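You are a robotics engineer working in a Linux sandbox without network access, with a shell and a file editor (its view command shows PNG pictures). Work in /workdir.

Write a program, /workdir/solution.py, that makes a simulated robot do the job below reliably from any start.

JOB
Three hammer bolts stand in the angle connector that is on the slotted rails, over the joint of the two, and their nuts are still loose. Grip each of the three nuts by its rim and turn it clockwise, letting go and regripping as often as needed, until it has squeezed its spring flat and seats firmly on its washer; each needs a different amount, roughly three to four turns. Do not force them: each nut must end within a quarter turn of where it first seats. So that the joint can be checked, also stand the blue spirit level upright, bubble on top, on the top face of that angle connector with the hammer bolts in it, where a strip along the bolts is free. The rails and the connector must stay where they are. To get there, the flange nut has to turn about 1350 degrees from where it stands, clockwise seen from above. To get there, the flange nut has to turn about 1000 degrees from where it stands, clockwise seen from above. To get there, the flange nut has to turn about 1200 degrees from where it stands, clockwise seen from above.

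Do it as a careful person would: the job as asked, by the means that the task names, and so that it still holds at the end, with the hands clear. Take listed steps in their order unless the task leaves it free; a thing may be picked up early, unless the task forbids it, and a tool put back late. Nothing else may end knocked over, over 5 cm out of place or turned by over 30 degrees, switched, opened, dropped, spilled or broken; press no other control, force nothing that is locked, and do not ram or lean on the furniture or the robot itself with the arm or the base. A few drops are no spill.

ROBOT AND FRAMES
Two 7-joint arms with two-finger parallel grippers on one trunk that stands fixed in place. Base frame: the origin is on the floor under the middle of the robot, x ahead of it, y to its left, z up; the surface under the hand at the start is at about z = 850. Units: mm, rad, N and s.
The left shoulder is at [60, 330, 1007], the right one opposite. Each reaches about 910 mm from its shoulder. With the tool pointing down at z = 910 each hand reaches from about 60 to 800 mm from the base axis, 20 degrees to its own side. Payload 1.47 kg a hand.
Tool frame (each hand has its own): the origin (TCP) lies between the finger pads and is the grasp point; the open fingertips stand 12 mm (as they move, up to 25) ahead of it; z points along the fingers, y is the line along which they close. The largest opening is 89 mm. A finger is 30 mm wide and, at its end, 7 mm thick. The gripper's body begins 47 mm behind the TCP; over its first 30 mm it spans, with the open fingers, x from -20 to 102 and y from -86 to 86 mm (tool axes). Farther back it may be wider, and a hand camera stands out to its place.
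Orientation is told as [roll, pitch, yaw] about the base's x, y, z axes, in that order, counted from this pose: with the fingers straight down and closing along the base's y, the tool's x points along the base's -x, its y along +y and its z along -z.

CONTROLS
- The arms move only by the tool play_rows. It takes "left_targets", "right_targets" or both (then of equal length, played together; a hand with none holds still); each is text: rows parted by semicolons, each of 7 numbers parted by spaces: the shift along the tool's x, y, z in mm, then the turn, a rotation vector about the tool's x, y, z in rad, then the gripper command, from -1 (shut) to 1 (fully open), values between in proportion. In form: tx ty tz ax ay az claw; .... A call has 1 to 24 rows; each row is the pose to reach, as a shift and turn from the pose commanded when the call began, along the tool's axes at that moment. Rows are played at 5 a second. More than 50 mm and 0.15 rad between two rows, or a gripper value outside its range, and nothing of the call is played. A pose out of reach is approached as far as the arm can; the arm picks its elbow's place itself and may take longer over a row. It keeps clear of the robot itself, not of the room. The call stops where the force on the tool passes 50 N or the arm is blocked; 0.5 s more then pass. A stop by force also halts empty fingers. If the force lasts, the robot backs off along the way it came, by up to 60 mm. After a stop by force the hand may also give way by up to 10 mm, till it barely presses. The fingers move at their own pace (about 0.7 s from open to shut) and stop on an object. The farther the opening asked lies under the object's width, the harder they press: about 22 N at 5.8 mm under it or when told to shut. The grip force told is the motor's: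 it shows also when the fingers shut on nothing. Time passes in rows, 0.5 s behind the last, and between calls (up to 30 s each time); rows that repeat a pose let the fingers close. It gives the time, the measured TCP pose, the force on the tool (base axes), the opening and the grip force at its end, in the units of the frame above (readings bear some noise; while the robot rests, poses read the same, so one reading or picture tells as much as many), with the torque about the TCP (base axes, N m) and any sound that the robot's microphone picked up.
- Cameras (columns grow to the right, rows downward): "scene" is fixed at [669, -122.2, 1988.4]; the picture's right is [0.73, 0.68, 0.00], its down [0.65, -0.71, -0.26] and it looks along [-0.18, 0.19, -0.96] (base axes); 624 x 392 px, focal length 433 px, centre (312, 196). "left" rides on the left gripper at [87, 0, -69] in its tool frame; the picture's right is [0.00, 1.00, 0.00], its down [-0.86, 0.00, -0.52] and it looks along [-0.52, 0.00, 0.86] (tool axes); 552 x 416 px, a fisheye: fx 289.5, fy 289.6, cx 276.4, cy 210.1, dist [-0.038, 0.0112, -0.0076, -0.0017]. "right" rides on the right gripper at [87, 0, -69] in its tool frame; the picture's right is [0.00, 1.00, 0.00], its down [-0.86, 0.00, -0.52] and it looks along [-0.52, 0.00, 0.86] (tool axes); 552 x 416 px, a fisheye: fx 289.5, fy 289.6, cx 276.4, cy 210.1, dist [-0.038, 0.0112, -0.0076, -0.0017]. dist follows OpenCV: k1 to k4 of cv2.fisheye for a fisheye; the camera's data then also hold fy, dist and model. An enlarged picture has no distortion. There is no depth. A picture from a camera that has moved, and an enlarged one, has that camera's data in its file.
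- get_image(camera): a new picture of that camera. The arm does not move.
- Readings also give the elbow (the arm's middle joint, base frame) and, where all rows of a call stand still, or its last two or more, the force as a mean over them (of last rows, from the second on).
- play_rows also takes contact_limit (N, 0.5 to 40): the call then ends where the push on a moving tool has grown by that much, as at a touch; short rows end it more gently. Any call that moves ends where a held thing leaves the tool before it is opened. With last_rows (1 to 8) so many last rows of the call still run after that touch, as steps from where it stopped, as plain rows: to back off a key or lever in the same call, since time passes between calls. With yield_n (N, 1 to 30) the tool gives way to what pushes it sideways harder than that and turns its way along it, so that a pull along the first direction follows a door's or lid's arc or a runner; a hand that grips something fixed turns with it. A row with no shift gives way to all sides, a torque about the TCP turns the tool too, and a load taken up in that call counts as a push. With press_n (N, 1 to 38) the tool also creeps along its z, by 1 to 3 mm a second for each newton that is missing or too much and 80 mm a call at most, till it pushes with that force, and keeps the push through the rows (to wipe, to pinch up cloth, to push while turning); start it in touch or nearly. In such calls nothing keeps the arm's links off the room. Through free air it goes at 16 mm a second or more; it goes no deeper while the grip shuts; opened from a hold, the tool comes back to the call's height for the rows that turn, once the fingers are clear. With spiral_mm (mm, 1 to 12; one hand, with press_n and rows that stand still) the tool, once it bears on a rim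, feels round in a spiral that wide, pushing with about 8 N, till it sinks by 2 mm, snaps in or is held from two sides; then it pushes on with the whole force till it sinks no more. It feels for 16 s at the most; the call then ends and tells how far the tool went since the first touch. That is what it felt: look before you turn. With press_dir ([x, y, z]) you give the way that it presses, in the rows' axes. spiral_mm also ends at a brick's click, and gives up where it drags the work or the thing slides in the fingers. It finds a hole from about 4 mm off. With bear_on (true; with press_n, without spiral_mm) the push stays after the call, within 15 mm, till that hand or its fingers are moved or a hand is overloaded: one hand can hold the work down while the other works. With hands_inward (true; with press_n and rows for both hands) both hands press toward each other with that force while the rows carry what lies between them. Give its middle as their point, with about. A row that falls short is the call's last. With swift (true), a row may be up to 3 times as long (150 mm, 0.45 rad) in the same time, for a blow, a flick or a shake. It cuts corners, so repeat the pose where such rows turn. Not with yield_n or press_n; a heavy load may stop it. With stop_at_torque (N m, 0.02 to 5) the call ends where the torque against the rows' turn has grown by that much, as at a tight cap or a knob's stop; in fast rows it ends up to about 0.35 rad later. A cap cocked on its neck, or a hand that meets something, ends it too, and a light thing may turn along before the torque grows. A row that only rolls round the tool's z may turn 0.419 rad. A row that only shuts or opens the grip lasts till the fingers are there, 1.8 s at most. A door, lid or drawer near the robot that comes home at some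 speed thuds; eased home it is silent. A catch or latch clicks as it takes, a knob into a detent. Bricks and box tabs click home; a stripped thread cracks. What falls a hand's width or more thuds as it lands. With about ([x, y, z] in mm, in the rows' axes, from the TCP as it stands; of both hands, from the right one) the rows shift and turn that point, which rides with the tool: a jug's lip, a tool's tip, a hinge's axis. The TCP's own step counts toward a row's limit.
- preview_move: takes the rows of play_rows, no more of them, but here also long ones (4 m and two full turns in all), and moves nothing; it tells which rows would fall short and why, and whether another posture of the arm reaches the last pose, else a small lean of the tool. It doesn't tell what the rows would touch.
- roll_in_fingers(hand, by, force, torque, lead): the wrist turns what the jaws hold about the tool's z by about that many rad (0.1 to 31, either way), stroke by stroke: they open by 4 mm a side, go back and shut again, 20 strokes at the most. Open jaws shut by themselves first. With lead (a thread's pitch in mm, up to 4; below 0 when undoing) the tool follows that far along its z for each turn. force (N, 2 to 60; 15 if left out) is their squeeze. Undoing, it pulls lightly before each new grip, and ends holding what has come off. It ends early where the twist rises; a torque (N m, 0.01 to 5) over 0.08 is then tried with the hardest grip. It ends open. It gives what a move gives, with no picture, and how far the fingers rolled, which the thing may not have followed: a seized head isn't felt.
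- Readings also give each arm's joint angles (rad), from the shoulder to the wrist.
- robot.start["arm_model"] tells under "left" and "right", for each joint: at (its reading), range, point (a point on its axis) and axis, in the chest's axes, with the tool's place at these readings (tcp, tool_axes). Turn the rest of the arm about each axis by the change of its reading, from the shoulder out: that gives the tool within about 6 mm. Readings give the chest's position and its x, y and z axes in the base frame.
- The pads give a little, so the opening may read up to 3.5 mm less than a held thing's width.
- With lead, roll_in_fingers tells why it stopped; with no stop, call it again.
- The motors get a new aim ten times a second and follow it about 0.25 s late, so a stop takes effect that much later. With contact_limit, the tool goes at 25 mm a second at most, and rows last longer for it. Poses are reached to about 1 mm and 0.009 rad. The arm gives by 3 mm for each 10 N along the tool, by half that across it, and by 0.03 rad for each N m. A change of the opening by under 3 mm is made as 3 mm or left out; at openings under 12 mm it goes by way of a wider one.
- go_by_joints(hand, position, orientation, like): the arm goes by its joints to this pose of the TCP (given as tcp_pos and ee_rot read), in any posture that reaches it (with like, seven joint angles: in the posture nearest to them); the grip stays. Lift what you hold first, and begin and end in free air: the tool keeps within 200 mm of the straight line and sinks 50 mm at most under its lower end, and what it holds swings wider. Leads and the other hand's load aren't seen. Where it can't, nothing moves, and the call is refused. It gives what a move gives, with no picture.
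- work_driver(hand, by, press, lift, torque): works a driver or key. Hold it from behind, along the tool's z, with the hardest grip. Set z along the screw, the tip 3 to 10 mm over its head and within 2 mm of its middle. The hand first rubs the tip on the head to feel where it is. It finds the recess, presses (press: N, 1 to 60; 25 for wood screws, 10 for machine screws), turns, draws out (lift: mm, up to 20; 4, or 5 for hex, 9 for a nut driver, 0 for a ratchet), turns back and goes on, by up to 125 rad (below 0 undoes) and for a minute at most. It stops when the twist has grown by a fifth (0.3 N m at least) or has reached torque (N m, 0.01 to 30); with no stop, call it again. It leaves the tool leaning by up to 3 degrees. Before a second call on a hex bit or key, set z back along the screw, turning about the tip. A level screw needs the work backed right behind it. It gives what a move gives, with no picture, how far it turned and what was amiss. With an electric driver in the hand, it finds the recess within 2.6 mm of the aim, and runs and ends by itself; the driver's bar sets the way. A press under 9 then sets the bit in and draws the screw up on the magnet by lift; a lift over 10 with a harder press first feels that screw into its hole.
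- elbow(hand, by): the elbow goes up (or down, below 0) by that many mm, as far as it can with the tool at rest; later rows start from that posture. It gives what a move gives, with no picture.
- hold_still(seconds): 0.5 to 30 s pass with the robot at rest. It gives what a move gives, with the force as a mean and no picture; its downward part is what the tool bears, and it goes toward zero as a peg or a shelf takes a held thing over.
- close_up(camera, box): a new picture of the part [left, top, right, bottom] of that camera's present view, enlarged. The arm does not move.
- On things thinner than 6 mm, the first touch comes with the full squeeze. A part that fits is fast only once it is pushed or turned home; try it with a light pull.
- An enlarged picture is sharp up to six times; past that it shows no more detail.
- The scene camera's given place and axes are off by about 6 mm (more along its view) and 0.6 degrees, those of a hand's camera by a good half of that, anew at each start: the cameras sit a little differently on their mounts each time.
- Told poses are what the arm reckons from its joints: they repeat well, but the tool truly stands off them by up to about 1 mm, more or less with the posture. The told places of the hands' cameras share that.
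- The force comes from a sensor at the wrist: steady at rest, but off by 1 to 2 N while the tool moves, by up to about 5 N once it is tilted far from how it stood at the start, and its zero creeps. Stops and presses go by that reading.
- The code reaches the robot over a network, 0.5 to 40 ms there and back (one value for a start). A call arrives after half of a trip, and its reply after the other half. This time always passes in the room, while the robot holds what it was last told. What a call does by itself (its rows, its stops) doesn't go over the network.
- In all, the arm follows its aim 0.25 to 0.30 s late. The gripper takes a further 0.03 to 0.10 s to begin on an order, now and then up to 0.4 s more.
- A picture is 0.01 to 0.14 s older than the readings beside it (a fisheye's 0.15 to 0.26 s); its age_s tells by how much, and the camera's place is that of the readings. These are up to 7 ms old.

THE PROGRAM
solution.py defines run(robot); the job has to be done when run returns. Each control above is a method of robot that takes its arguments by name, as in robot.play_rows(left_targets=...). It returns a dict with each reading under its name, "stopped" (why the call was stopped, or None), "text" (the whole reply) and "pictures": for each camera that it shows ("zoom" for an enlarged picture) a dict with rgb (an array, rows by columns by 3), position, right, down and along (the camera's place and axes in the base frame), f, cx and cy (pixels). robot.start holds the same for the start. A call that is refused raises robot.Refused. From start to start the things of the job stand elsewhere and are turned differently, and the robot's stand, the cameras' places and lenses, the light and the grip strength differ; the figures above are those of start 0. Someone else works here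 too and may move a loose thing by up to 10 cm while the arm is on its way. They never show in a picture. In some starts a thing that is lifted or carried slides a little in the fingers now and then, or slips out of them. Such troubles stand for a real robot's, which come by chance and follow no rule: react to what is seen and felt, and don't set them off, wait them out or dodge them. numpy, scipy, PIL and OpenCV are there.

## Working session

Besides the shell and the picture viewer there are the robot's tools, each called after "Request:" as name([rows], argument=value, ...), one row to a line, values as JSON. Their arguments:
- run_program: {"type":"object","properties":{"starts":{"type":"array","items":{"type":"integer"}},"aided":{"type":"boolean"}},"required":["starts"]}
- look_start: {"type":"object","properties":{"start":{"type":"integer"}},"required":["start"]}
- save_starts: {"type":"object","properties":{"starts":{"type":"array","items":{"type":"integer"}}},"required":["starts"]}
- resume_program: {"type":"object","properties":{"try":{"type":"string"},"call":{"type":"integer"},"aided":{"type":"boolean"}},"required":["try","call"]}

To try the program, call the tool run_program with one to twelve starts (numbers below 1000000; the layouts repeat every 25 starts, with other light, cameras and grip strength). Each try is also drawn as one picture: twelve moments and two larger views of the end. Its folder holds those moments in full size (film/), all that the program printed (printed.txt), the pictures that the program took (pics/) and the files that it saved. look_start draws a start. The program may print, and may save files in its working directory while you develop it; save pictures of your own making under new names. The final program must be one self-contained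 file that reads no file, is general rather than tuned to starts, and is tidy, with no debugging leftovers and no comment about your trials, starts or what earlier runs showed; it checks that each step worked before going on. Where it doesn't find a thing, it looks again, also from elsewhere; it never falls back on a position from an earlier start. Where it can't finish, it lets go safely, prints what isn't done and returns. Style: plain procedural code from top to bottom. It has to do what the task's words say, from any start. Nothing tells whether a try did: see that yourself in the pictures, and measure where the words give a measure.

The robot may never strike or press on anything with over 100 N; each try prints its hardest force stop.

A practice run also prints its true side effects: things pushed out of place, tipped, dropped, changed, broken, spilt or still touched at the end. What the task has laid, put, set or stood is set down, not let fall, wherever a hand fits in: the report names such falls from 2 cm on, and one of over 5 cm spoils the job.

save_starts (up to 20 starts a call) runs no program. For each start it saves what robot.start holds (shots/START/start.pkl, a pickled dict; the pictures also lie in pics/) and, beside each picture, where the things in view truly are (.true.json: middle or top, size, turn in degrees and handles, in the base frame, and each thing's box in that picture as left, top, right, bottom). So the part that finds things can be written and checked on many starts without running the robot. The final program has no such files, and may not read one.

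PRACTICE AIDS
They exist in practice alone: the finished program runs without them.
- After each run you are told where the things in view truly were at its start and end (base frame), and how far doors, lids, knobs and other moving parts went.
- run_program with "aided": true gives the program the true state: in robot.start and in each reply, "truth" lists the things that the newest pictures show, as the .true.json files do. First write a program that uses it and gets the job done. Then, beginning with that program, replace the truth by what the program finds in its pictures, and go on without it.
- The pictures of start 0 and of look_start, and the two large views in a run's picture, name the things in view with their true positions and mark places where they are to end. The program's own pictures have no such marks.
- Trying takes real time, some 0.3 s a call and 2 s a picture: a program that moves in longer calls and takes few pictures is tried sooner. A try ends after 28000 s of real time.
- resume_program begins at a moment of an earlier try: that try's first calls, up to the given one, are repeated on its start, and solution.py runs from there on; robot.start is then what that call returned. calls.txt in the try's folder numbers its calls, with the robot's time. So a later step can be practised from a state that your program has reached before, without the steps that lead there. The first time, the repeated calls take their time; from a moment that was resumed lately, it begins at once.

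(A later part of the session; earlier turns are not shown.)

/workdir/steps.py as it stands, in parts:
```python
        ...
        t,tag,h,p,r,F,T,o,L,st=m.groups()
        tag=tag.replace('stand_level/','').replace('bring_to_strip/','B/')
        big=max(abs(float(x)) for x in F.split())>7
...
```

Request:
run_program(starts=[231,232,212,213,214,215,216,217,218,219,220,221])

```text
start 231: the program ran to its end; ended at 338 s after 199 calls; force stops 0; side effects: none; picture: runs/026_start231/film.png
truly, at the start (base frame, mm): flange nut middle [503.0, -102.0, 975.0], turned to 700.0 degrees (shut 0.0, open 2051.0); flange nut middle [501.0, -2.0, 974.0], turned to 1050.0 degrees (shut 0.0, open 2051.0); flange nut middle [500.0, 98.0, 975.0], turned to 850.0 degrees (shut 0.0, open 2051.0); spirit level middle [803.0, 104.0, 876.0], turned -6.0 degrees; angle connector middle [484.0, 73.0, 916.0], turned 90.0 degrees; sprung washer middle [500.0, 98.0, 961.0], slid to 8.0 (shut 0.0, open 18.0); hammer bolt middle [500.0, 98.0, 965.0], turned 90.0 degrees; sprung washer middle [501.0, -2.0, 961.0], slid to 8.0 (shut 0.0, open 18.0); hammer bolt middle [501.0, -2.0, 965.0], turned 91.0 degrees; sprung washer middle [503.0, -102.0, 961.0], slid to 8.0 (shut 0.0, open 18.0); hammer bolt middle [503.0, -102.0, 965.0], turned 91.0 degrees; slotted rail middle [500.0, 341.0, 900.0], turned 90.0 degrees; slotted rail middle [505.0, -242.0, 900.0], turned 91.0 degrees
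truly, at the end (base frame, mm): flange nut middle [502.0, -101.0, 969.0], turned to 2054.9 degrees (shut 0.0, open 2051.0); flange nut middle [501.0, -1.0, 969.0], turned to 2053.9 degrees (shut 0.0, open 2051.0); flange nut middle [500.0, 99.0, 969.0], turned to 2055.1 degrees (shut 0.0, open 2051.0); spirit level middle [463.0, 74.0, 984.0], turned -89.0 degrees; angle connector middle [483.0, 73.0, 916.0], turned 90.0 degrees; slotted rail middle [500.0, 342.0, 900.0], turned 90.0 degrees; slotted rail middle [505.0, -242.0, 900.0], turned 91.0 degrees; direction switch middle [617.0, -573.0, 1013.0], slid to 5.0 (shut -5.0, open 5.0)
truly, parts that move: flange nut turns from 0 (shut) to 2051 (open) degrees: 700 at the start, 700 to 700.2 on the way, 700.2 at the end; flange nut turns from 0 (shut) to 2051 (open) degrees: 1050 at the start, 1050 to 1050 on the way, 1050 at the end; flange nut turns from 0 (shut) to 2051 (open) degrees: 850 at the start, 850 to 850 on the way, 850 at the end; sprung washer slides from 0 (shut) to 18 (open) mm: 8 at the start, -0 to 8 on the way, 7.9 at the end; direction switch slides from -5 (shut) to 5 (open) mm: 5 at the start, 5 to 5 on the way, 5 at the end; flange nut turns from 0 (shut) to 3703 (open) degrees: -0 at the start, -0 to -0 on the way, -0 at the end; flange nut turns from 0 (shut) to 2051 (open) degrees: 880.9 at the start, 880.9 to 881.1 on the way, 881.1 at the end; flange nut turns from 0 (shut) to 2051 (open) degrees: 881.8 at the start, 881.8 to 881.8 on the way, 881.8 at the end

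start 232: the program ran to its end; ended at 325 s after 199 calls; force stops 0; side effects: none; picture: runs/026_start232/film.png
truly, at the start (base frame, mm): flange nut middle [503.0, -102.0, 975.0], turned to 700.0 degrees (shut 0.0, open 2051.0); flange nut middle [501.0, -2.0, 974.0], turned to 1050.0 degrees (shut 0.0, open 2051.0); flange nut middle [500.0, 98.0, 975.0], turned to 850.0 degrees (shut 0.0, open 2051.0); spirit level middle [794.0, 110.0, 876.0], turned -33.0 degrees; angle connector middle [484.0, 73.0, 916.0], turned 90.0 degrees; sprung washer middle [500.0, 98.0, 961.0], slid to 8.0 (shut 0.0, open 18.0); hammer bolt middle [500.0, 98.0, 965.0], turned 90.0 degrees; sprung washer middle [501.0, -2.0, 961.0], slid to 8.0 (shut 0.0, open 18.0); hammer bolt middle [501.0, -2.0, 965.0], turned 91.0 degrees; sprung washer middle [503.0, -102.0, 961.0], slid to 8.0 (shut 0.0, open 18.0); hammer bolt middle [503.0, -102.0, 965.0], turned 91.0 degrees; slotted rail middle [500.0, 341.0, 900.0], turned 90.0 degrees
truly, at the end (base frame, mm): flange nut middle [503.0, -102.0, 969.0], turned to 2056.4 degrees (shut 0.0, open 2051.0); flange nut middle [501.0, -3.0, 969.0], turned to 2056.2 degrees (shut 0.0, open 2051.0); flange nut middle [500.0, 98.0, 969.0], turned to 2057.0 degrees (shut 0.0, open 2051.0); spirit level middle [464.0, 73.0, 984.0], turned -89.0 degrees; angle connector middle [484.0, 73.0, 916.0], turned 90.0 degrees; slotted rail middle [500.0, 341.0, 900.0], turned 90.0 degrees; slotted rail middle [505.0, -242.0, 900.0], turned 91.0 degrees; direction switch middle [616.0, -573.0, 1013.0], slid to 5.0 (shut -5.0, open 5.0)
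truly, parts that move: flange nut turns from 0 (shut) to 2051 (open) degrees: 700 at the start, 700 to 700 on the way, 700 at the end; flange nut turns from 0 (shut) to 2051 (open) degrees: 1050 at the start, 1049.8 to 1050 on the way, 1049.8 at the end; flange nut turns from 0 (shut) to 2051 (open) degrees: 850 at the start, 850 to 850 on the way, 850 at the end; sprung washer slides from 0 (shut) to 18 (open) mm: 8 at the start, -0 to 8 on the way, 7.9 at the end; direction switch slides from -5 (shut) to 5 (open) mm: 5 at the start, 5 to 5 on the way, 5 at the end; flange nut turns from 0 (shut) to 3703 (open) degrees: -0 at the start, -0 to -0 on the way, -0 at the end; flange nut turns from 0 (shut) to 2051 (open) degrees: 700.2 at the start, 700.2 to 700.2 on the way, 700.2 at the end; flange nut turns from 0 (shut) to 2051 (open) degrees: 881.2 at the start, 881.2 to 881.5 on the way, 881.5 at the end

start 212: the program ran to its end; ended at 335 s after 201 calls; force stops 0; side effects: none; picture: runs/026_start212/film.png
truly, at the start (base frame, mm): flange nut middle [453.0, -52.0, 975.0], turned to 700.0 degrees (shut 0.0, open 2051.0); flange nut middle [451.0, 48.0, 974.0], turned to 1050.0 degrees (shut 0.0, open 2051.0); flange nut middle [450.0, 148.0, 975.0], turned to 850.0 degrees (shut 0.0, open 2051.0); spirit level middle [761.0, 126.0, 876.0], turned -157.0 degrees; angle connector middle [434.0, 123.0, 916.0], turned 90.0 degrees; sprung washer middle [450.0, 148.0, 961.0], slid to 8.0 (shut 0.0, open 18.0); hammer bolt middle [450.0, 148.0, 965.0], turned 90.0 degrees; sprung washer middle [453.0, -52.0, 961.0], slid to 8.0 (shut 0.0, open 18.0); sprung washer middle [451.0, 48.0, 961.0], slid to 8.0 (shut 0.0, open 18.0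); hammer bolt middle [453.0, -52.0, 965.0], turned 91.0 degrees; hammer bolt middle [451.0, 48.0, 965.0], turned 91.0 degrees; slotted rail middle [450.0, 391.0, 900.0], turned 90.0 degrees; slotted rail middle [455.0, -192.0, 900.0], turned 91.0 degrees
truly, at the end (base frame, mm): flange nut middle [453.0, -53.0, 969.0], turned to 2056.0 degrees (shut 0.0, open 2051.0); flange nut middle [451.0, 48.0, 969.0], turned to 2054.4 degrees (shut 0.0, open 2051.0); flange nut middle [450.0, 147.0, 969.0], turned to 2058.9 degrees (shut 0.0, open 2051.0); spirit level middle [414.0, 123.0, 984.0], turned -90.0 degrees; angle connector middle [434.0, 123.0, 916.0], turned 90.0 degrees; slotted rail middle [450.0, 391.0, 900.0], turned 90.0 degrees; direction switch middle [567.0, -523.0, 1013.0], slid to 5.0 (shut -5.0, open 5.0); impact wrench middle [577.0, -529.0, 993.0], turned -95.0 degrees; pack release key middle [522.0, -524.0, 921.0], slid to -0.0 (shut 0.0, open 4.0); sprung washer middle [450.0, 147.0, 961.0], slid to 7.9 (shut 0.0, open 18.0); hammer bolt middle [450.0, 147.0, 965.0], turned 88.0 degrees; slotted rail middle [455.0, -192.0, 900.0], turned 91.0 degrees
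truly, parts that move: flange nut turns from 0 (shut) to 2051 (open) degrees: 700 at the start, 700 to 700 on the way, 700 at the end; flange nut turns from 0 (shut) to 2051 (open) degrees: 1050 at the start, 1050 to 1051 on the way, 1051 at the end; flange nut turns from 0 (shut) to 2051 (open) degrees: 850 at the start, 842.6 to 850 on the way, 842.6 at the end; sprung washer slides from 0 (shut) to 18 (open) mm: 8 at the start, -0 to 8 on the way, 7.9 at the end; direction switch slides from -5 (shut) to 5 (open) mm: 5 at the start, 5 to 5 on the way, 5 at the end; pack release key slides from 0 (shut) to 4 (open) mm: -0 at the start, -0 to -0 on the way, -0 at the end; wrench trigger slides from 0 (shut) to 8 (open) mm: -0 at the start, -0 to -0 on the way, -0 at the end; flange nut turns from 0 (shut) to 3703 (open) degrees: -0 at the start, -0 to -0 on the way, -0 at the end

start 213: the program ran to its end; ended at 306 s after 186 calls; force stops 0; side effects: none; picture: runs/026_start213/film.png
truly, at the start (base frame, mm): flange nut middle [403.0, -52.0, 975.0], turned to 700.0 degrees (shut 0.0, open 2051.0); flange nut middle [401.0, 48.0, 974.0], turned to 1050.0 degrees (shut 0.0, open 2051.0); flange nut middle [400.0, 148.0, 975.0], turned to 850.0 degrees (shut 0.0, open 2051.0); spirit level middle [599.0, 272.0, 876.0], turned -64.0 degrees; angle connector middle [384.0, 123.0, 916.0], turned 90.0 degrees; sprung washer middle [403.0, -52.0, 961.0], slid to 8.0 (shut 0.0, open 18.0); hammer bolt middle [403.0, -52.0, 965.0], turned 91.0 degrees; sprung washer middle [401.0, 48.0, 961.0], slid to 8.0 (shut 0.0, open 18.0); hammer bolt middle [401.0, 48.0, 965.0], turned 91.0 degrees; sprung washer middle [400.0, 148.0, 961.0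], slid to 8.0 (shut 0.0, open 18.0); hammer bolt middle [400.0, 148.0, 965.0], turned 90.0 degrees; slotted rail middle [405.0, -192.0, 900.0], turned 91.0 degrees; slotted rail middle [400.0, 391.0, 900.0], turned 90.0 degrees
truly, at the end (base frame, mm): flange nut middle [403.0, -52.0, 969.0], turned to 2056.6 degrees (shut 0.0, open 2051.0); flange nut middle [401.0, 48.0, 969.0], turned to 2054.6 degrees (shut 0.0, open 2051.0); flange nut middle [400.0, 149.0, 969.0], turned to 2054.5 degrees (shut 0.0, open 2051.0); spirit level middle [363.0, 123.0, 984.0], turned -89.0 degrees; angle connector middle [384.0, 124.0, 916.0], turned 90.0 degrees; direction switch middle [517.0, -523.0, 1013.0], slid to 5.0 (shut -5.0, open 5.0); slotted rail middle [400.0, 391.0, 900.0], turned 90.0 degrees; impact wrench middle [527.0, -529.0, 993.0], turned -95.0 degrees; pack release key middle [472.0, -524.0, 921.0], slid to -0.0 (shut 0.0, open 4.0); sprung washer middle [400.0, 149.0, 961.0], slid to 7.9 (shut 0.0, open 18.0); hammer bolt middle [400.0, 149.0, 965.0], turned 86.0 degrees; slotted rail middle [405.0, -192.0, 900.0], turned 91.0 degrees; deep socket middle [639.0, -539.0, 1045.0], turned to -0.0 degrees (shut 0.0, open 360.0); battery pack middle [524.0, -529.0, 888.0], turned -95.0 degrees
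truly, parts that move: flange nut turns from 0 (shut) to 2051 (open) degrees: 700 at the start, 700 to 700 on the way, 700 at the end; flange nut turns from 0 (shut) to 2051 (open) degrees: 1050 at the start, 1050 to 1051.3 on the way, 1051.3 at the end; flange nut turns from 0 (shut) to 2051 (open) degrees: 850 at the start, 848.5 to 850 on the way, 848.5 at the end; sprung washer slides from 0 (shut) to 18 (open) mm: 8 at the start, -0 to 8 on the way, 7.9 at the end; direction switch slides from -5 (shut) to 5 (open) mm: 5 at the start, 5 to 5 on the way, 5 at the end; wrench trigger slides from 0 (shut) to 8 (open) mm: -0 at the start, -0 to -0 on the way, -0 at the end; pack release key slides from 0 (shut) to 4 (open) mm: -0 at the start, -0 to -0 on the way, -0 at the end; deep socket turns from 0 (shut) to 360 (open) degrees: -0 at the start, -0 to -0 on the way, -0 at the end

start 214: the program ran to its end; ended at 328 s after 201 calls; force stops 0; side effects: none; picture: runs/026_start214/film.png
truly, at the start (base frame, mm): flange nut middle [403.0, -2.0, 975.0], turned to 700.0 degrees (shut 0.0, open 2051.0); flange nut middle [401.0, 98.0, 974.0], turned to 1050.0 degrees (shut 0.0, open 2051.0); flange nut middle [400.0, 198.0, 975.0], turned to 850.0 degrees (shut 0.0, open 2051.0); spirit level middle [808.0, 191.0, 876.0], turned -63.0 degrees; angle connector middle [384.0, 173.0, 916.0], turned 90.0 degrees; sprung washer middle [403.0, -2.0, 961.0], slid to 8.0 (shut 0.0, open 18.0); hammer bolt middle [403.0, -2.0, 965.0], turned 91.0 degrees; sprung washer middle [401.0, 98.0, 961.0], slid to 8.0 (shut 0.0, open 18.0); hammer bolt middle [401.0, 98.0, 965.0], turned 91.0 degrees; slotted rail middle [405.0, -142.0, 900.0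], turned 91.0 degrees; sprung washer middle [400.0, 198.0, 961.0], slid to 8.0 (shut 0.0, open 18.0); hammer bolt middle [400.0, 198.0, 965.0], turned 90.0 degrees
truly, at the end (base frame, mm): flange nut middle [403.0, -2.0, 969.0], turned to 2056.1 degrees (shut 0.0, open 2051.0); flange nut middle [401.0, 98.0, 969.0], turned to 2055.2 degrees (shut 0.0, open 2051.0); flange nut middle [400.0, 198.0, 969.0], turned to 2055.5 degrees (shut 0.0, open 2051.0); spirit level middle [364.0, 173.0, 984.0], turned -90.0 degrees; angle connector middle [384.0, 173.0, 916.0], turned 90.0 degrees; direction switch middle [517.0, -473.0, 1013.0], slid to 5.0 (shut -5.0, open 5.0); impact wrench middle [527.0, -479.0, 993.0], turned -95.0 degrees; slotted rail middle [400.0, 441.0, 900.0], turned 90.0 degrees; sprung washer middle [400.0, 198.0, 961.0], slid to 7.9 (shut 0.0, open 18.0); pack release key middle [472.0, -474.0, 921.0], slid to -0.0 (shut 0.0, open 4.0); hammer bolt middle [400.0, 198.0, 965.0], turned 86.0 degrees; deep socket middle [639.0, -489.0, 1045.0], turned to -0.0 degrees (shut 0.0, open 360.0); battery pack middle [524.0, -479.0, 888.0], turned -95.0 degrees; sprung washer middle [401.0, 98.0, 961.0], slid to 7.9 (shut 0.0, open 18.0); hammer bolt middle [401.0, 98.0, 965.0], turned 88.0 degrees
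truly, parts that move: flange nut turns from 0 (shut) to 2051 (open) degrees: 700 at the start, 700 to 700 on the way, 700 at the end; flange nut turns from 0 (shut) to 2051 (open) degrees: 1050 at the start, 1050 to 1058.1 on the way, 1058.1 at the end; flange nut turns from 0 (shut) to 2051 (open) degrees: 850 at the start, 837.7 to 850 on the way, 837.7 at the end; sprung washer slides from 0 (shut) to 18 (open) mm: 8 at the start, -0 to 8 on the way, 7.9 at the end; direction switch slides from -5 (shut) to 5 (open) mm: 5 at the start, 5 to 5 on the way, 5 at the end; wrench trigger slides from 0 (shut) to 8 (open) mm: -0 at the start, -0 to -0 on the way, -0 at the end; pack release key slides from 0 (shut) to 4 (open) mm: -0 at the start, -0 to -0 on the way, -0 at the end; deep socket turns from 0 (shut) to 360 (open) degrees: -0 at the start, -0 to -0 on the way, -0 at the end

start 215: the program ran to its end; ended at 339 s after 199 calls; force stops 0; side effects: none; picture: runs/026_start215/film.png
truly, at the start (base frame, mm): flange nut middle [453.0, -102.0, 975.0], turned to 700.0 degrees (shut 0.0, open 2051.0); flange nut middle [451.0, -2.0, 974.0], turned to 1050.0 degrees (shut 0.0, open 2051.0); flange nut middle [450.0, 98.0, 975.0], turned to 850.0 degrees (shut 0.0, open 2051.0); spirit level middle [785.0, 121.0, 876.0], turned -162.0 degrees; angle connector middle [434.0, 73.0, 916.0], turned 90.0 degrees; sprung washer middle [453.0, -102.0, 961.0], slid to 8.0 (shut 0.0, open 18.0); hammer bolt middle [453.0, -102.0, 965.0], turned 91.0 degrees; sprung washer middle [451.0, -2.0, 961.0], slid to 8.0 (shut 0.0, open 18.0); hammer bolt middle [451.0, -2.0, 965.0], turned 91.0 degrees; sprung washer middle [450.0, 98.0,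 961.0], slid to 8.0 (shut 0.0, open 18.0); hammer bolt middle [450.0, 98.0, 965.0], turned 90.0 degrees; slotted rail middle [455.0, -242.0, 900.0], turned 91.0 degrees
truly, at the end (base frame, mm): flange nut middle [453.0, -102.0, 969.0], turned to 2053.7 degrees (shut 0.0, open 2051.0); flange nut middle [451.0, -2.0, 969.0], turned to 2054.4 degrees (shut 0.0, open 2051.0); flange nut middle [450.0, 98.0, 969.0], turned to 2057.1 degrees (shut 0.0, open 2051.0); spirit level middle [414.0, 72.0, 984.0], turned -89.0 degrees; angle connector middle [433.0, 73.0, 916.0], turned 90.0 degrees; slotted rail middle [450.0, 341.0, 900.0], turned 90.0 degrees; direction switch middle [567.0, -573.0, 1013.0], slid to 5.0 (shut -5.0, open 5.0); impact wrench middle [577.0, -579.0, 993.0], turned -95.0 degrees; slotted rail middle [455.0, -242.0, 900.0], turned 91.0 degrees; pack release key middle [522.0, -574.0, 921.0], slid to -0.0 (shut 0.0, open 4.0)
truly, parts that move: flange nut turns from 0 (shut) to 2051 (open) degrees: 700 at the start, 700 to 710.3 on the way, 710.3 at the end; flange nut turns from 0 (shut) to 2051 (open) degrees: 1050 at the start, 1050 to 1050 on the way, 1050 at the end; flange nut turns from 0 (shut) to 2051 (open) degrees: 850 at the start, 849.9 to 850 on the way, 849.9 at the end; sprung washer slides from 0 (shut) to 18 (open) mm: 8 at the start, 7.9 to 8 on the way, 7.9 at the end; direction switch slides from -5 (shut) to 5 (open) mm: 5 at the start, 5 to 5 on the way, 5 at the end; pack release key slides from 0 (shut) to 4 (open) mm: -0 at the start, -0 to -0 on the way, -0 at the end; wrench trigger slides from 0 (shut) to 8 (open) mm: -0 at the start, -0 to -0 on the way, -0 at the end; flange nut turns from 0 (shut) to 3703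 (open) degrees: -0 at the start, -0 to -0 on the way, -0 at the end

start 216: the program ran to its end; ended at 332 s after 202 calls; force stops 0; side effects: none; picture: runs/026_start216/film.png
truly, at the start (base frame, mm): flange nut middle [503.0, -2.0, 975.0], turned to 700.0 degrees (shut 0.0, open 2051.0); flange nut middle [501.0, 98.0, 974.0], turned to 1050.0 degrees (shut 0.0, open 2051.0); flange nut middle [500.0, 198.0, 975.0], turned to 850.0 degrees (shut 0.0, open 2051.0); spirit level middle [823.0, 169.0, 876.0], turned -31.0 degrees; angle connector middle [484.0, 173.0, 916.0], turned 90.0 degrees; sprung washer middle [503.0, -2.0, 961.0], slid to 8.0 (shut 0.0, open 18.0); hammer bolt middle [503.0, -2.0, 965.0], turned 91.0 degrees; sprung washer middle [501.0, 98.0, 961.0], slid to 8.0 (shut 0.0, open 18.0); hammer bolt middle [501.0, 98.0, 965.0], turned 91.0 degrees; slotted rail middle [505.0, -142.0, 900.0], turned 91.0 degrees; sprung washer middle [500.0, 198.0, 961.0], slid to 8.0 (shut 0.0, open 18.0); hammer bolt middle [500.0, 198.0, 965.0], turned 90.0 degrees
truly, at the end (base frame, mm): flange nut middle [503.0, -2.0, 969.0], turned to 2055.1 degrees (shut 0.0, open 2051.0); flange nut middle [501.0, 98.0, 969.0], turned to 2054.7 degrees (shut 0.0, open 2051.0); flange nut middle [500.0, 198.0, 969.0], turned to 2054.5 degrees (shut 0.0, open 2051.0); spirit level middle [463.0, 173.0, 984.0], turned -88.0 degrees; angle connector middle [484.0, 173.0, 916.0], turned 90.0 degrees; slotted rail middle [500.0, 441.0, 900.0], turned 90.0 degrees; sprung washer middle [500.0, 198.0, 961.0], slid to 7.9 (shut 0.0, open 18.0); direction switch middle [617.0, -473.0, 1013.0], slid to 5.0 (shut -5.0, open 5.0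); hammer bolt middle [500.0, 198.0, 965.0], turned 86.0 degrees; impact wrench middle [627.0, -479.0, 993.0], turned -95.0 degrees; pack release key middle [572.0, -474.0, 921.0], slid to -0.0 (shut 0.0, open 4.0)
truly, parts that move: flange nut turns from 0 (shut) to 2051 (open) degrees: 700 at the start, 700 to 700 on the way, 700 at the end; flange nut turns from 0 (shut) to 2051 (open) degrees: 1050 at the start, 1050 to 1052.8 on the way, 1052.8 at the end; flange nut turns from 0 (shut) to 2051 (open) degrees: 850 at the start, 849.7 to 850 on the way, 849.7 at the end; sprung washer slides from 0 (shut) to 18 (open) mm: 8 at the start, -0 to 8 on the way, 7.9 at the end; direction switch slides from -5 (shut) to 5 (open) mm: 5 at the start, 5 to 5 on the way, 5 at the end; pack release key slides from 0 (shut) to 4 (open) mm: -0 at the start, -0 to -0 on the way, -0 at the end; flange nut turns from 0 (shut) to 3703 (open) degrees: -0 at the start, -0 to -0 on the way, -0 at the end; flange nut turns from 0 (shut) to 2051 (open) degrees: 699.9 at the start, 699.9 to 699.9 on the way, 699.9 at the end

start 217: the program ran to its end; ended at 335 s after 200 calls; force stops 0; side effects: none; picture: runs/026_start217/film.png
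truly, at the start (base frame, mm): flange nut middle [453.0, -2.0, 975.0], turned to 700.0 degrees (shut 0.0, open 2051.0); flange nut middle [451.0, 98.0, 974.0], turned to 1050.0 degrees (shut 0.0, open 2051.0); flange nut middle [450.0, 198.0, 975.0], turned to 850.0 degrees (shut 0.0, open 2051.0); spirit level middle [795.0, 216.0, 876.0], turned 146.0 degrees; angle connector middle [434.0, 173.0, 916.0], turned 90.0 degrees; sprung washer middle [453.0, -2.0, 961.0], slid to 8.0 (shut 0.0, open 18.0); hammer bolt middle [453.0, -2.0, 965.0], turned 91.0 degrees; slotted rail middle [455.0, -142.0, 900.0], turned 91.0 degrees; sprung washer middle [451.0, 98.0, 961.0], slid to 8.0 (shut 0.0, open 18.0); hammer bolt middle [451.0, 98.0, 965.0], turned 91.0 degrees; sprung washer middle [450.0, 198.0, 961.0], slid to 8.0 (shut 0.0, open 18.0); hammer bolt middle [450.0, 198.0, 965.0], turned 90.0 degrees
truly, at the end (base frame, mm): flange nut middle [453.0, -3.0, 969.0], turned to 2056.4 degrees (shut 0.0, open 2051.0); flange nut middle [451.0, 98.0, 969.0], turned to 2054.5 degrees (shut 0.0, open 2051.0); flange nut middle [450.0, 197.0, 969.0], turned to 2056.2 degrees (shut 0.0, open 2051.0); spirit level middle [413.0, 173.0, 984.0], turned 91.0 degrees; angle connector middle [434.0, 173.0, 916.0], turned 90.0 degrees; slotted rail middle [450.0, 441.0, 900.0], turned 90.0 degrees; direction switch middle [566.0, -473.0, 1013.0], slid to 5.0 (shut -5.0, open 5.0); impact wrench middle [577.0, -479.0, 993.0], turned -95.0 degrees; sprung washer middle [450.0, 197.0, 961.0], slid to 7.9 (shut 0.0, open 18.0); hammer bolt middle [450.0, 197.0, 965.0], turned 89.0 degrees; pack release key middle [522.0, -474.0, 921.0], slid to -0.0 (shut 0.0, open 4.0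)
truly, parts that move: flange nut turns from 0 (shut) to 2051 (open) degrees: 700 at the start, 700 to 700 on the way, 700 at the end; flange nut turns from 0 (shut) to 2051 (open) degrees: 1050 at the start, 1050 to 1052.6 on the way, 1052.6 at the end; flange nut turns from 0 (shut) to 2051 (open) degrees: 850 at the start, 850 to 850 on the way, 850 at the end; sprung washer slides from 0 (shut) to 18 (open) mm: 8 at the start, -0 to 8 on the way, 7.9 at the end; direction switch slides from -5 (shut) to 5 (open) mm: 5 at the start, 5 to 5 on the way, 5 at the end; pack release key slides from 0 (shut) to 4 (open) mm: -0 at the start, -0 to -0 on the way, -0 at the end; wrench trigger slides from 0 (shut) to 8 (open) mm: -0 at the start, -0 to -0 on the way, -0 at the end; flange nut turns from 0 (shut) to 3703 (open) degrees: -0 at the start, -0 to -0 on the way, -0 at the end

start 218: the program ran to its end; ended at 357 s after 216 calls; force stops 0; side effects: none; picture: runs/026_start218/film.png
truly, at the start (base frame, mm): flange nut middle [453.0, -52.0, 975.0], turned to 700.0 degrees (shut 0.0, open 2051.0); flange nut middle [451.0, 48.0, 974.0], turned to 1050.0 degrees (shut 0.0, open 2051.0); flange nut middle [450.0, 148.0, 975.0], turned to 850.0 degrees (shut 0.0, open 2051.0); spirit level middle [769.0, 115.0, 876.0], turned -51.0 degrees; angle connector middle [434.0, 123.0, 916.0], turned 90.0 degrees; sprung washer middle [450.0, 148.0, 961.0], slid to 8.0 (shut 0.0, open 18.0); hammer bolt middle [450.0, 148.0, 965.0], turned 90.0 degrees; sprung washer middle [451.0, 48.0, 961.0], slid to 8.0 (shut 0.0, open 18.0); hammer bolt middle [451.0, 48.0, 965.0], turned 91.0 degrees; sprung washer middle [453.0, -52.0, 961.0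], slid to 8.0 (shut 0.0, open 18.0); hammer bolt middle [453.0, -52.0, 965.0], turned 91.0 degrees; slotted rail middle [450.0, 391.0, 900.0], turned 90.0 degrees; slotted rail middle [455.0, -192.0, 900.0], turned 91.0 degrees
truly, at the end (base frame, mm): flange nut middle [453.0, -52.0, 969.0], turned to 2056.1 degrees (shut 0.0, open 2051.0); flange nut middle [451.0, 48.0, 969.0], turned to 2055.0 degrees (shut 0.0, open 2051.0); flange nut middle [449.0, 148.0, 969.0], turned to 2054.8 degrees (shut 0.0, open 2051.0); spirit level middle [415.0, 123.0, 984.0], turned -89.0 degrees; angle connector middle [434.0, 123.0, 916.0], turned 90.0 degrees; slotted rail middle [450.0, 391.0, 900.0], turned 90.0 degrees; direction switch middle [566.0, -523.0, 1013.0], slid to 5.0 (shut -5.0, open 5.0); impact wrench middle [577.0, -529.0, 993.0], turned -95.0 degrees; pack release key middle [522.0, -524.0, 921.0], slid to -0.0 (shut 0.0, open 4.0); sprung washer middle [449.0, 148.0, 961.0], slid to 7.9 (shut 0.0, open 18.0); hammer bolt middle [449.0, 148.0, 965.0], turned 87.0 degrees; slotted rail middle [455.0, -192.0, 900.0], turned 91.0 degrees
truly, parts that move: flange nut turns from 0 (shut) to 2051 (open) degrees: 700 at the start, 699.7 to 700 on the way, 699.7 at the end; flange nut turns from 0 (shut) to 2051 (open) degrees: 1050 at the start, 1050 to 1062.5 on the way, 1062.5 at the end; flange nut turns from 0 (shut) to 2051 (open) degrees: 850 at the start, 846.1 to 850 on the way, 846.1 at the end; sprung washer slides from 0 (shut) to 18 (open) mm: 8 at the start, -0 to 8 on the way, 7.9 at the end; direction switch slides from -5 (shut) to 5 (open) mm: 5 at the start, 5 to 5 on the way, 5 at the end; pack release key slides from 0 (shut) to 4 (open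) mm: -0 at the start, -0 to -0 on the way, -0 at the end; wrench trigger slides from 0 (shut) to 8 (open) mm: -0 at the start, -0 to -0 on the way, -0 at the end; flange nut turns from 0 (shut) to 3703 (open) degrees: -0 at the start, -0 to -0 on the way, -0 at the end

start 219: the program ran to its end; ended at 329 s after 198 calls; force stops 0; side effects: none; picture: runs/026_start219/film.png
truly, at the start (base frame, mm): flange nut middle [453.0, -102.0, 975.0], turned to 700.0 degrees (shut 0.0, open 2051.0); flange nut middle [451.0, -2.0, 974.0], turned to 1050.0 degrees (shut 0.0, open 2051.0); flange nut middle [450.0, 98.0, 975.0], turned to 850.0 degrees (shut 0.0, open 2051.0); spirit level middle [796.0, 33.0, 876.0], turned 141.0 degrees; angle connector middle [434.0, 73.0, 916.0], turned 90.0 degrees; sprung washer middle [453.0, -102.0, 961.0], slid to 8.0 (shut 0.0, open 18.0); sprung washer middle [450.0, 98.0, 961.0], slid to 8.0 (shut 0.0, open 18.0); hammer bolt middle [453.0, -102.0, 965.0], turned 91.0 degrees; hammer bolt middle [450.0, 98.0, 965.0], turned 90.0 degrees; sprung washer middle [451.0, -2.0, 961.0], slid to 8.0 (shut 0.0, open 18.0); hammer bolt middle [451.0, -2.0, 965.0], turned 91.0 degrees; slotted rail middle [455.0, -242.0, 900.0], turned 91.0 degrees; slotted rail middle [450.0, 341.0, 900.0], turned 90.0 degrees
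truly, at the end (base frame, mm): flange nut middle [453.0, -101.0, 969.0], turned to 2055.9 degrees (shut 0.0, open 2051.0); flange nut middle [451.0, -1.0, 969.0], turned to 2055.4 degrees (shut 0.0, open 2051.0); flange nut middle [450.0, 99.0, 969.0], turned to 2054.9 degrees (shut 0.0, open 2051.0); spirit level middle [414.0, 76.0, 984.0], turned 91.0 degrees; angle connector middle [433.0, 74.0, 916.0], turned 90.0 degrees; slotted rail middle [450.0, 341.0, 900.0], turned 90.0 degrees; direction switch middle [567.0, -573.0, 1013.0], slid to 5.0 (shut -5.0, open 5.0); impact wrench middle [577.0, -579.0, 993.0], turned -95.0 degrees; slotted rail middle [455.0, -242.0, 900.0], turned 91.0 degrees; pack release key middle [522.0, -574.0, 921.0], slid to -0.0 (shut 0.0, open 4.0)
truly, parts that move: flange nut turns from 0 (shut) to 2051 (open) degrees: 700 at the start, 700 to 700 on the way, 700 at the end; flange nut turns from 0 (shut) to 2051 (open) degrees: 1050 at the start, 1050 to 1050 on the way, 1050 at the end; flange nut turns from 0 (shut) to 2051 (open) degrees: 850 at the start, 850 to 850 on the way, 850 at the end; sprung washer slides from 0 (shut) to 18 (open) mm: 8 at the start, 7.9 to 8 on the way, 7.9 at the end; direction switch slides from -5 (shut) to 5 (open) mm: 5 at the start, 5 to 5 on the way, 5 at the end; pack release key slides from 0 (shut) to 4 (open) mm: -0 at the start, -0 to -0 on the way, -0 at the end; wrench trigger slides from 0 (shut) to 8 (open) mm: -0 at the start, -0 to -0 on the way, -0 at the end; flange nut turns from 0 (shut) to 3703 (open) degrees: -0 at the start, -0 to -0 on the way, -0 at the end

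start 220: the program ran to its end; ended at 312 s after 188 calls; force stops 0; side effects: none; picture: runs/026_start220/film.png
truly, at the start (base frame, mm): flange nut middle [453.0, -52.0, 975.0], turned to 700.0 degrees (shut 0.0, open 2051.0); flange nut middle [451.0, 48.0, 974.0], turned to 1050.0 degrees (shut 0.0, open 2051.0); flange nut middle [450.0, 148.0, 975.0], turned to 850.0 degrees (shut 0.0, open 2051.0); spirit level middle [727.0, 218.0, 876.0], turned -117.0 degrees; angle connector middle [434.0, 123.0, 916.0], turned 90.0 degrees; sprung washer middle [453.0, -52.0, 961.0], slid to 8.0 (shut 0.0, open 18.0); hammer bolt middle [453.0, -52.0, 965.0], turned 91.0 degrees; sprung washer middle [451.0, 48.0, 961.0], slid to 8.0 (shut 0.0, open 18.0); hammer bolt middle [451.0, 48.0, 965.0], turned 91.0 degrees; slotted rail middle [455.0, -192.0, 900.0], turned 91.0 degrees; sprung washer middle [450.0, 148.0, 961.0], slid to 8.0 (shut 0.0, open 18.0); hammer bolt middle [450.0, 148.0, 965.0], turned 90.0 degrees
truly, at the end (base frame, mm): flange nut middle [453.0, -52.0, 969.0], turned to 2056.9 degrees (shut 0.0, open 2051.0); flange nut middle [451.0, 48.0, 969.0], turned to 2057.1 degrees (shut 0.0, open 2051.0); flange nut middle [449.0, 148.0, 969.0], turned to 2055.1 degrees (shut 0.0, open 2051.0); spirit level middle [414.0, 121.0, 984.0], turned -89.0 degrees; angle connector middle [434.0, 123.0, 916.0], turned 90.0 degrees; slotted rail middle [450.0, 391.0, 900.0], turned 90.0 degrees; direction switch middle [566.0, -523.0, 1013.0], slid to 5.0 (shut -5.0, open 5.0); impact wrench middle [577.0, -529.0, 993.0], turned -95.0 degrees; pack release key middle [522.0, -524.0, 921.0], slid to -0.0 (shut 0.0, open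 4.0); sprung washer middle [449.0, 148.0, 961.0], slid to 7.9 (shut 0.0, open 18.0); hammer bolt middle [449.0, 148.0, 965.0], turned 90.0 degrees; slotted rail middle [455.0, -192.0, 900.0], turned 91.0 degrees
truly, parts that move: flange nut turns from 0 (shut) to 2051 (open) degrees: 700 at the start, 700 to 700 on the way, 700 at the end; flange nut turns from 0 (shut) to 2051 (open) degrees: 1050 at the start, 1050 to 1060.1 on the way, 1060.1 at the end; flange nut turns from 0 (shut) to 2051 (open) degrees: 850 at the start, 850 to 850 on the way, 850 at the end; sprung washer slides from 0 (shut) to 18 (open) mm: 8 at the start, -0 to 8 on the way, 7.9 at the end; direction switch slides from -5 (shut) to 5 (open) mm: 5 at the start, 5 to 5 on the way, 5 at the end; pack release key slides from 0 (shut) to 4 (open) mm: -0 at the start, -0 to -0 on the way, -0 at the end; wrench trigger slides from 0 (shut) to 8 (open) mm: -0 at the start, -0 to -0 on the way, -0 at the end; flange nut turns from 0 (shut) to 3703 (open) degrees: -0 at the start, -0 to -0 on the way, -0 at the end

start 221: the program ran to its end; ended at 309 s after 186 calls; force stops 0; side effects: none; picture: runs/026_start221/film.png
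truly, at the start (base frame, mm): flange nut middle [453.0, -2.0, 975.0], turned to 700.0 degrees (shut 0.0, open 2051.0); flange nut middle [451.0, 98.0, 974.0], turned to 1050.0 degrees (shut 0.0, open 2051.0); flange nut middle [450.0, 198.0, 975.0], turned to 850.0 degrees (shut 0.0, open 2051.0); spirit level middle [724.0, 145.0, 876.0], turned -36.0 degrees; angle connector middle [434.0, 173.0, 916.0], turned 90.0 degrees; sprung washer middle [453.0, -2.0, 961.0], slid to 8.0 (shut 0.0, open 18.0); hammer bolt middle [453.0, -2.0, 965.0], turned 91.0 degrees; sprung washer middle [451.0, 98.0, 961.0], slid to 8.0 (shut 0.0, open 18.0); hammer bolt middle [451.0, 98.0, 965.0], turned 91.0 degrees; slotted rail middle [455.0, -142.0, 900.0], turned 91.0 degrees; sprung washer middle [450.0, 198.0, 961.0], slid to 8.0 (shut 0.0, open 18.0); hammer bolt middle [450.0, 198.0, 965.0], turned 90.0 degrees
truly, at the end (base frame, mm): flange nut middle [453.0, -2.0, 969.0], turned to 2054.9 degrees (shut 0.0, open 2051.0); flange nut middle [451.0, 98.0, 969.0], turned to 2055.2 degrees (shut 0.0, open 2051.0); flange nut middle [450.0, 198.0, 969.0], turned to 2057.1 degrees (shut 0.0, open 2051.0); spirit level middle [413.0, 173.0, 984.0], turned -89.0 degrees; angle connector middle [434.0, 173.0, 916.0], turned 90.0 degrees; slotted rail middle [450.0, 441.0, 900.0], turned 90.0 degrees; direction switch middle [567.0, -473.0, 1013.0], slid to 5.0 (shut -5.0, open 5.0); impact wrench middle [577.0, -479.0, 993.0], turned -95.0 degrees; sprung washer middle [450.0, 198.0, 961.0], slid to 7.9 (shut 0.0, open 18.0); hammer bolt middle [450.0, 198.0, 965.0], turned 86.0 degrees; pack release key middle [522.0, -474.0, 921.0], slid to -0.0 (shut 0.0, open 4.0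)
truly, parts that move: flange nut turns from 0 (shut) to 2051 (open) degrees: 700 at the start, 700 to 700 on the way, 700 at the end; flange nut turns from 0 (shut) to 2051 (open) degrees: 1050 at the start, 1050 to 1056 on the way, 1056 at the end; flange nut turns from 0 (shut) to 2051 (open) degrees: 850 at the start, 850 to 850 on the way, 850 at the end; sprung washer slides from 0 (shut) to 18 (open) mm: 8 at the start, -0 to 8 on the way, 7.9 at the end; direction switch slides from -5 (shut) to 5 (open) mm: 5 at the start, 5 to 5 on the way, 5 at the end; pack release key slides from 0 (shut) to 4 (open) mm: -0 at the start, -0 to -0 on the way, -0 at the end; wrench trigger slides from 0 (shut) to 8 (open) mm: -0 at the start, -0 to -0 on the way, -0 at the end; flange nut turns from 0 (shut) to 3703 (open) degrees: -0 at the start, -0 to -0 on the way, -0 at the end
```

```bash
cd /workdir && for d in runs/026_*; do f=$d/log.txt; echo "$d hand=$(grep -m1 ' seat_nut ' $f | awk '{print $4}') joints_resets=$(grep -c go_by_joints $f) short=$(grep -c 'short' $f) maxJ1=$(grep -oE ' J -?[0-9.]+' $f | awk '{print $2}' | sort -g | tail -1) heard=$(grep -c heard $f) $(tail -1 $f)"; done; grep go_by_joints runs/026_start231/log.txt | cut -c1-220; grep -h heard runs/026_*/log.txt | cut -c1-300 | head; grep -E "stand_level" runs/026_start218/log.txt | sed -E 's/ F .* o / o /; s/ J .*\[\] \[\]//; s/stand_level\///' | cut -c1-170
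```

```text
runs/026_start212 hand=l joints_resets=3 short=0 maxJ1=2.2 heard=0 The nuts are seated and the level stands on the connector.
runs/026_start213 hand=l joints_resets=2 short=0 maxJ1=1.6 heard=0 The nuts are seated and the level stands on the connector.
runs/026_start214 hand=l joints_resets=2 short=0 maxJ1=1.1 heard=0 The nuts are seated and the level stands on the connector.
runs/026_start215 hand=r joints_resets=2 short=0 maxJ1=1.2 heard=0 The nuts are seated and the level stands on the connector.
runs/026_start216 hand=l joints_resets=2 short=0 maxJ1=1.4 heard=0 The nuts are seated and the level stands on the connector.
runs/026_start217 hand=l joints_resets=2 short=0 maxJ1=1.3 heard=0 The nuts are seated and the level stands on the connector.
runs/026_start218 hand=l joints_resets=2 short=0 maxJ1=2.2 heard=0 The nuts are seated and the level stands on the connector.
runs/026_start219 hand=r joints_resets=1 short=0 maxJ1=1.3 heard=0 The nuts are seated and the level stands on the connector.
runs/026_start220 hand=l joints_resets=3 short=0 maxJ1=1.3 heard=0 The nuts are seated and the level stands on the connector.
runs/026_start221 hand=l joints_resets=2 short=0 maxJ1=1.2 heard=0 The nuts are seated and the level stands on the connector.
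runs/026_start231 hand=r joints_resets=2 short=0 maxJ1=1.3 heard=0 The nuts are seated and the level stands on the connector.
runs/026_start232 hand=r joints_resets=2 short=0 maxJ1=1.5 heard=0 The nuts are seated and the level stands on the connector.
  . find_nuts/centre_on_nut/nut_below/travel/park go_by_joints ('right', [0.421, -0.817, -0.335, 1.866, -0.274, 2.049, -1.511], [249.6, -419.9, 1220.5], None) []
  . feel_strip/feel_height/travel/park go_by_joints ('left', [0.422, -0.819, -0.335, 1.868, -0.278, 2.047, -1.511], [249.8, 420.3, 1220.0], None) []
  . 276.8 spot_level/park/rise l p 452.1 146.3 1055.5 r 0.00 -0.00 2.70 o 31.6 
  . 279.2 spot_level/park l p 249.1 420.4 1219.5 r -0.00 0.01 1.57 o 31.6 
  . spot_level/look get_image {'camera': 'scene'} []
  . 282.7 examine_level/travel l p 670.3 172.1 1054.8 r -0.00 -0.00 2.89 o 88.5 
  . examine_level/look get_image {'camera': 'left'} []
  . 284.5 pull_near/grip_level/travel l p 662.0 179.8 1054.4 r -0.00 -0.00 2.26 o 45.6 
  . 286.7 pull_near/grip_level l p 730.2 162.3 938.0 r -0.00 -0.00 2.26 o 45.6 
  . 290.1 pull_near/grip_level l p 730.5 163.3 887.0 r -0.00 -0.00 2.26 o 45.6 
  . 291.5 pull_near/grip_level l p 730.5 163.2 887.0 r 0.00 -0.00 2.26 o 22.1 
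  . 293.8 pull_near/carry l p 730.4 163.0 887.0 r 0.00 -0.00 1.58 o 22.1 
  . 295.3 pull_near/carry l p 639.2 194.2 887.1 r 0.00 0.00 1.58 o 22.1 
  . 296.5 pull_near l p 639.2 194.1 887.9 r 0.00 0.00 1.58 o 41.7 
  . 297.5 pull_near l p 638.6 194.0 933.1 r 0.00 0.00 1.58 o 41.7 
  . 299.5 spot_level/park/rise l p 639.2 194.2 1054.6 r 0.00 0.00 1.58 o 41.7 
  . 303.1 spot_level/park l p 250.0 420.7 1219.6 r -0.00 -0.00 1.57 o 41.7 
  . spot_level/look get_image {'camera': 'scene'} []
  . 306.4 examine_level/travel l p 578.9 152.6 1055.0 r 0.01 0.00 2.81 o 88.8 
  . examine_level/look get_image {'camera': 'left'} []
  . 307.8 bring_to_strip/lift_level/grip_level/travel l p 578.8 153.3 1055.2 r 0.00 0.00 1.58 o 46.5 
  . 309.0 bring_to_strip/lift_level/grip_level/travel l p 641.5 132.2 1055.0 r 0.01 0.00 1.59 o 46.5 
  . 310.4 bring_to_strip/lift_level/grip_level l p 641.0 132.2 937.7 r 0.00 0.00 1.59 o 45.9 
  . 312.9 bring_to_strip/lift_level/grip_level l p 641.3 132.4 888.0 r 0.00 0.00 1.59 o 46.5 
  . 314.3 bring_to_strip/lift_level/grip_level l p 641.4 132.3 888.0 r 0.00 0.00 1.59 o 22.1 
  . 315.2 bring_to_strip/lift_level/carry l p 641.6 132.0 908.7 r 0.00 0.00 1.59 o 22.1 
  . bring_to_strip/lift_level/hangs_well hold_still {'seconds': 0.5} []
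  . 317.0 bring_to_strip/lift_level/carry l p 641.0 132.3 908.3 r 0.00 0.00 1.59 o 22.1 
  . 317.8 bring_to_strip/lift_level/carry l p 641.0 132.3 908.3 r 0.00 0.00 1.59 o 22.1 
  . 319.5 bring_to_strip/lift_level/carry l p 640.2 132.2 1054.9 r -0.00 0.00 1.58 o 22.1 
  . 320.9 bring_to_strip/carry l p 526.1 128.0 1062.3 r -0.01 -0.00 1.58 o 0.0 stopped in row 5 (left hand): the held thing left the tool; 
  . bring_to_strip/put_back hold_still {'seconds': 0.5} []
  . 324.5 spot_level/park l p 249.4 419.7 1219.4 r -0.01 0.00 1.57 o 0.0 
  . spot_level/look get_image {'camera': 'scene'} []
  . 327.4 examine_level/travel l p 521.8 148.4 1053.5 r 0.00 -0.00 2.77 o 88.8 
  . examine_level/look get_image {'camera': 'left'} []
  . 329.3 bring_to_strip/lift_level/grip_level/travel l p 522.1 148.9 1053.6 r 0.00 -0.01 1.61 o 45.6 
  . 330.4 bring_to_strip/lift_level/grip_level/travel l p 583.3 127.0 1054.9 r 0.00 -0.00 1.60 o 45.6 
  . 331.8 bring_to_strip/lift_level/grip_level l p 582.8 126.4 938.0 r 0.00 -0.00 1.60 o 45.6 
  . 334.4 bring_to_strip/lift_level/grip_level l p 582.9 126.1 887.6 r 0.00 -0.00 1.60 o 45.6 
  . 335.1 bring_to_strip/lift_level/grip_level l p 582.9 125.9 887.7 r -0.01 0.00 1.60 o 22.1 
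  . 336.1 bring_to_strip/lift_level/carry l p 582.6 126.5 907.7 r -0.01 0.00 1.60 o 22.1 
  . bring_to_strip/lift_level/hangs_well hold_still {'seconds': 0.5} []
  . 337.9 bring_to_strip/lift_level/carry l p 583.6 126.4 907.5 r -0.01 0.00 1.59 o 22.1 
  . 338.7 bring_to_strip/lift_level/carry l p 583.6 126.4 907.5 r -0.01 0.00 1.59 o 22.1 
  . 340.2 bring_to_strip/lift_level/carry l p 583.1 127.5 1055.0 r -0.00 0.00 1.59 o 22.1 
  . 342.2 bring_to_strip/carry l p 414.4 123.6 1069.9 r -0.00 0.00 1.58 o 22.1 
  . 345.4 bring_to_strip/set_down l p 414.4 122.8 1006.8 r 0.00 0.00 1.58 o 22.1 
  . 347.8 bring_to_strip/set_down l p 415.2 122.8 995.7 r -0.00 0.00 1.58 o 22.1 stopped in row 9 (left hand): the force on the tool changed 
  . 348.7 bring_to_strip/set_down l p 414.4 123.3 995.5 r -0.00 0.00 1.58 o 31.6 
  . 350.1 bring_to_strip/set_down l p 414.5 123.3 1040.3 r -0.00 0.00 1.58 o 31.6 
  . 350.9 stands_on_strip/examine_level/travel/rise l p 414.5 123.4 1055.6 r -0.00 0.00 1.58 o 31.6 
  . 352.1 stands_on_strip/examine_level/travel l p 415.0 123.4 1054.9 r 0.00 0.00 2.62 o 88.8 
  . 353.5 stands_on_strip/examine_level/travel l p 360.8 154.3 1162.7 r -0.00 0.00 2.62 o 88.8 
  . stands_on_strip/examine_level/look get_image {'camera': 'left'} []
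```

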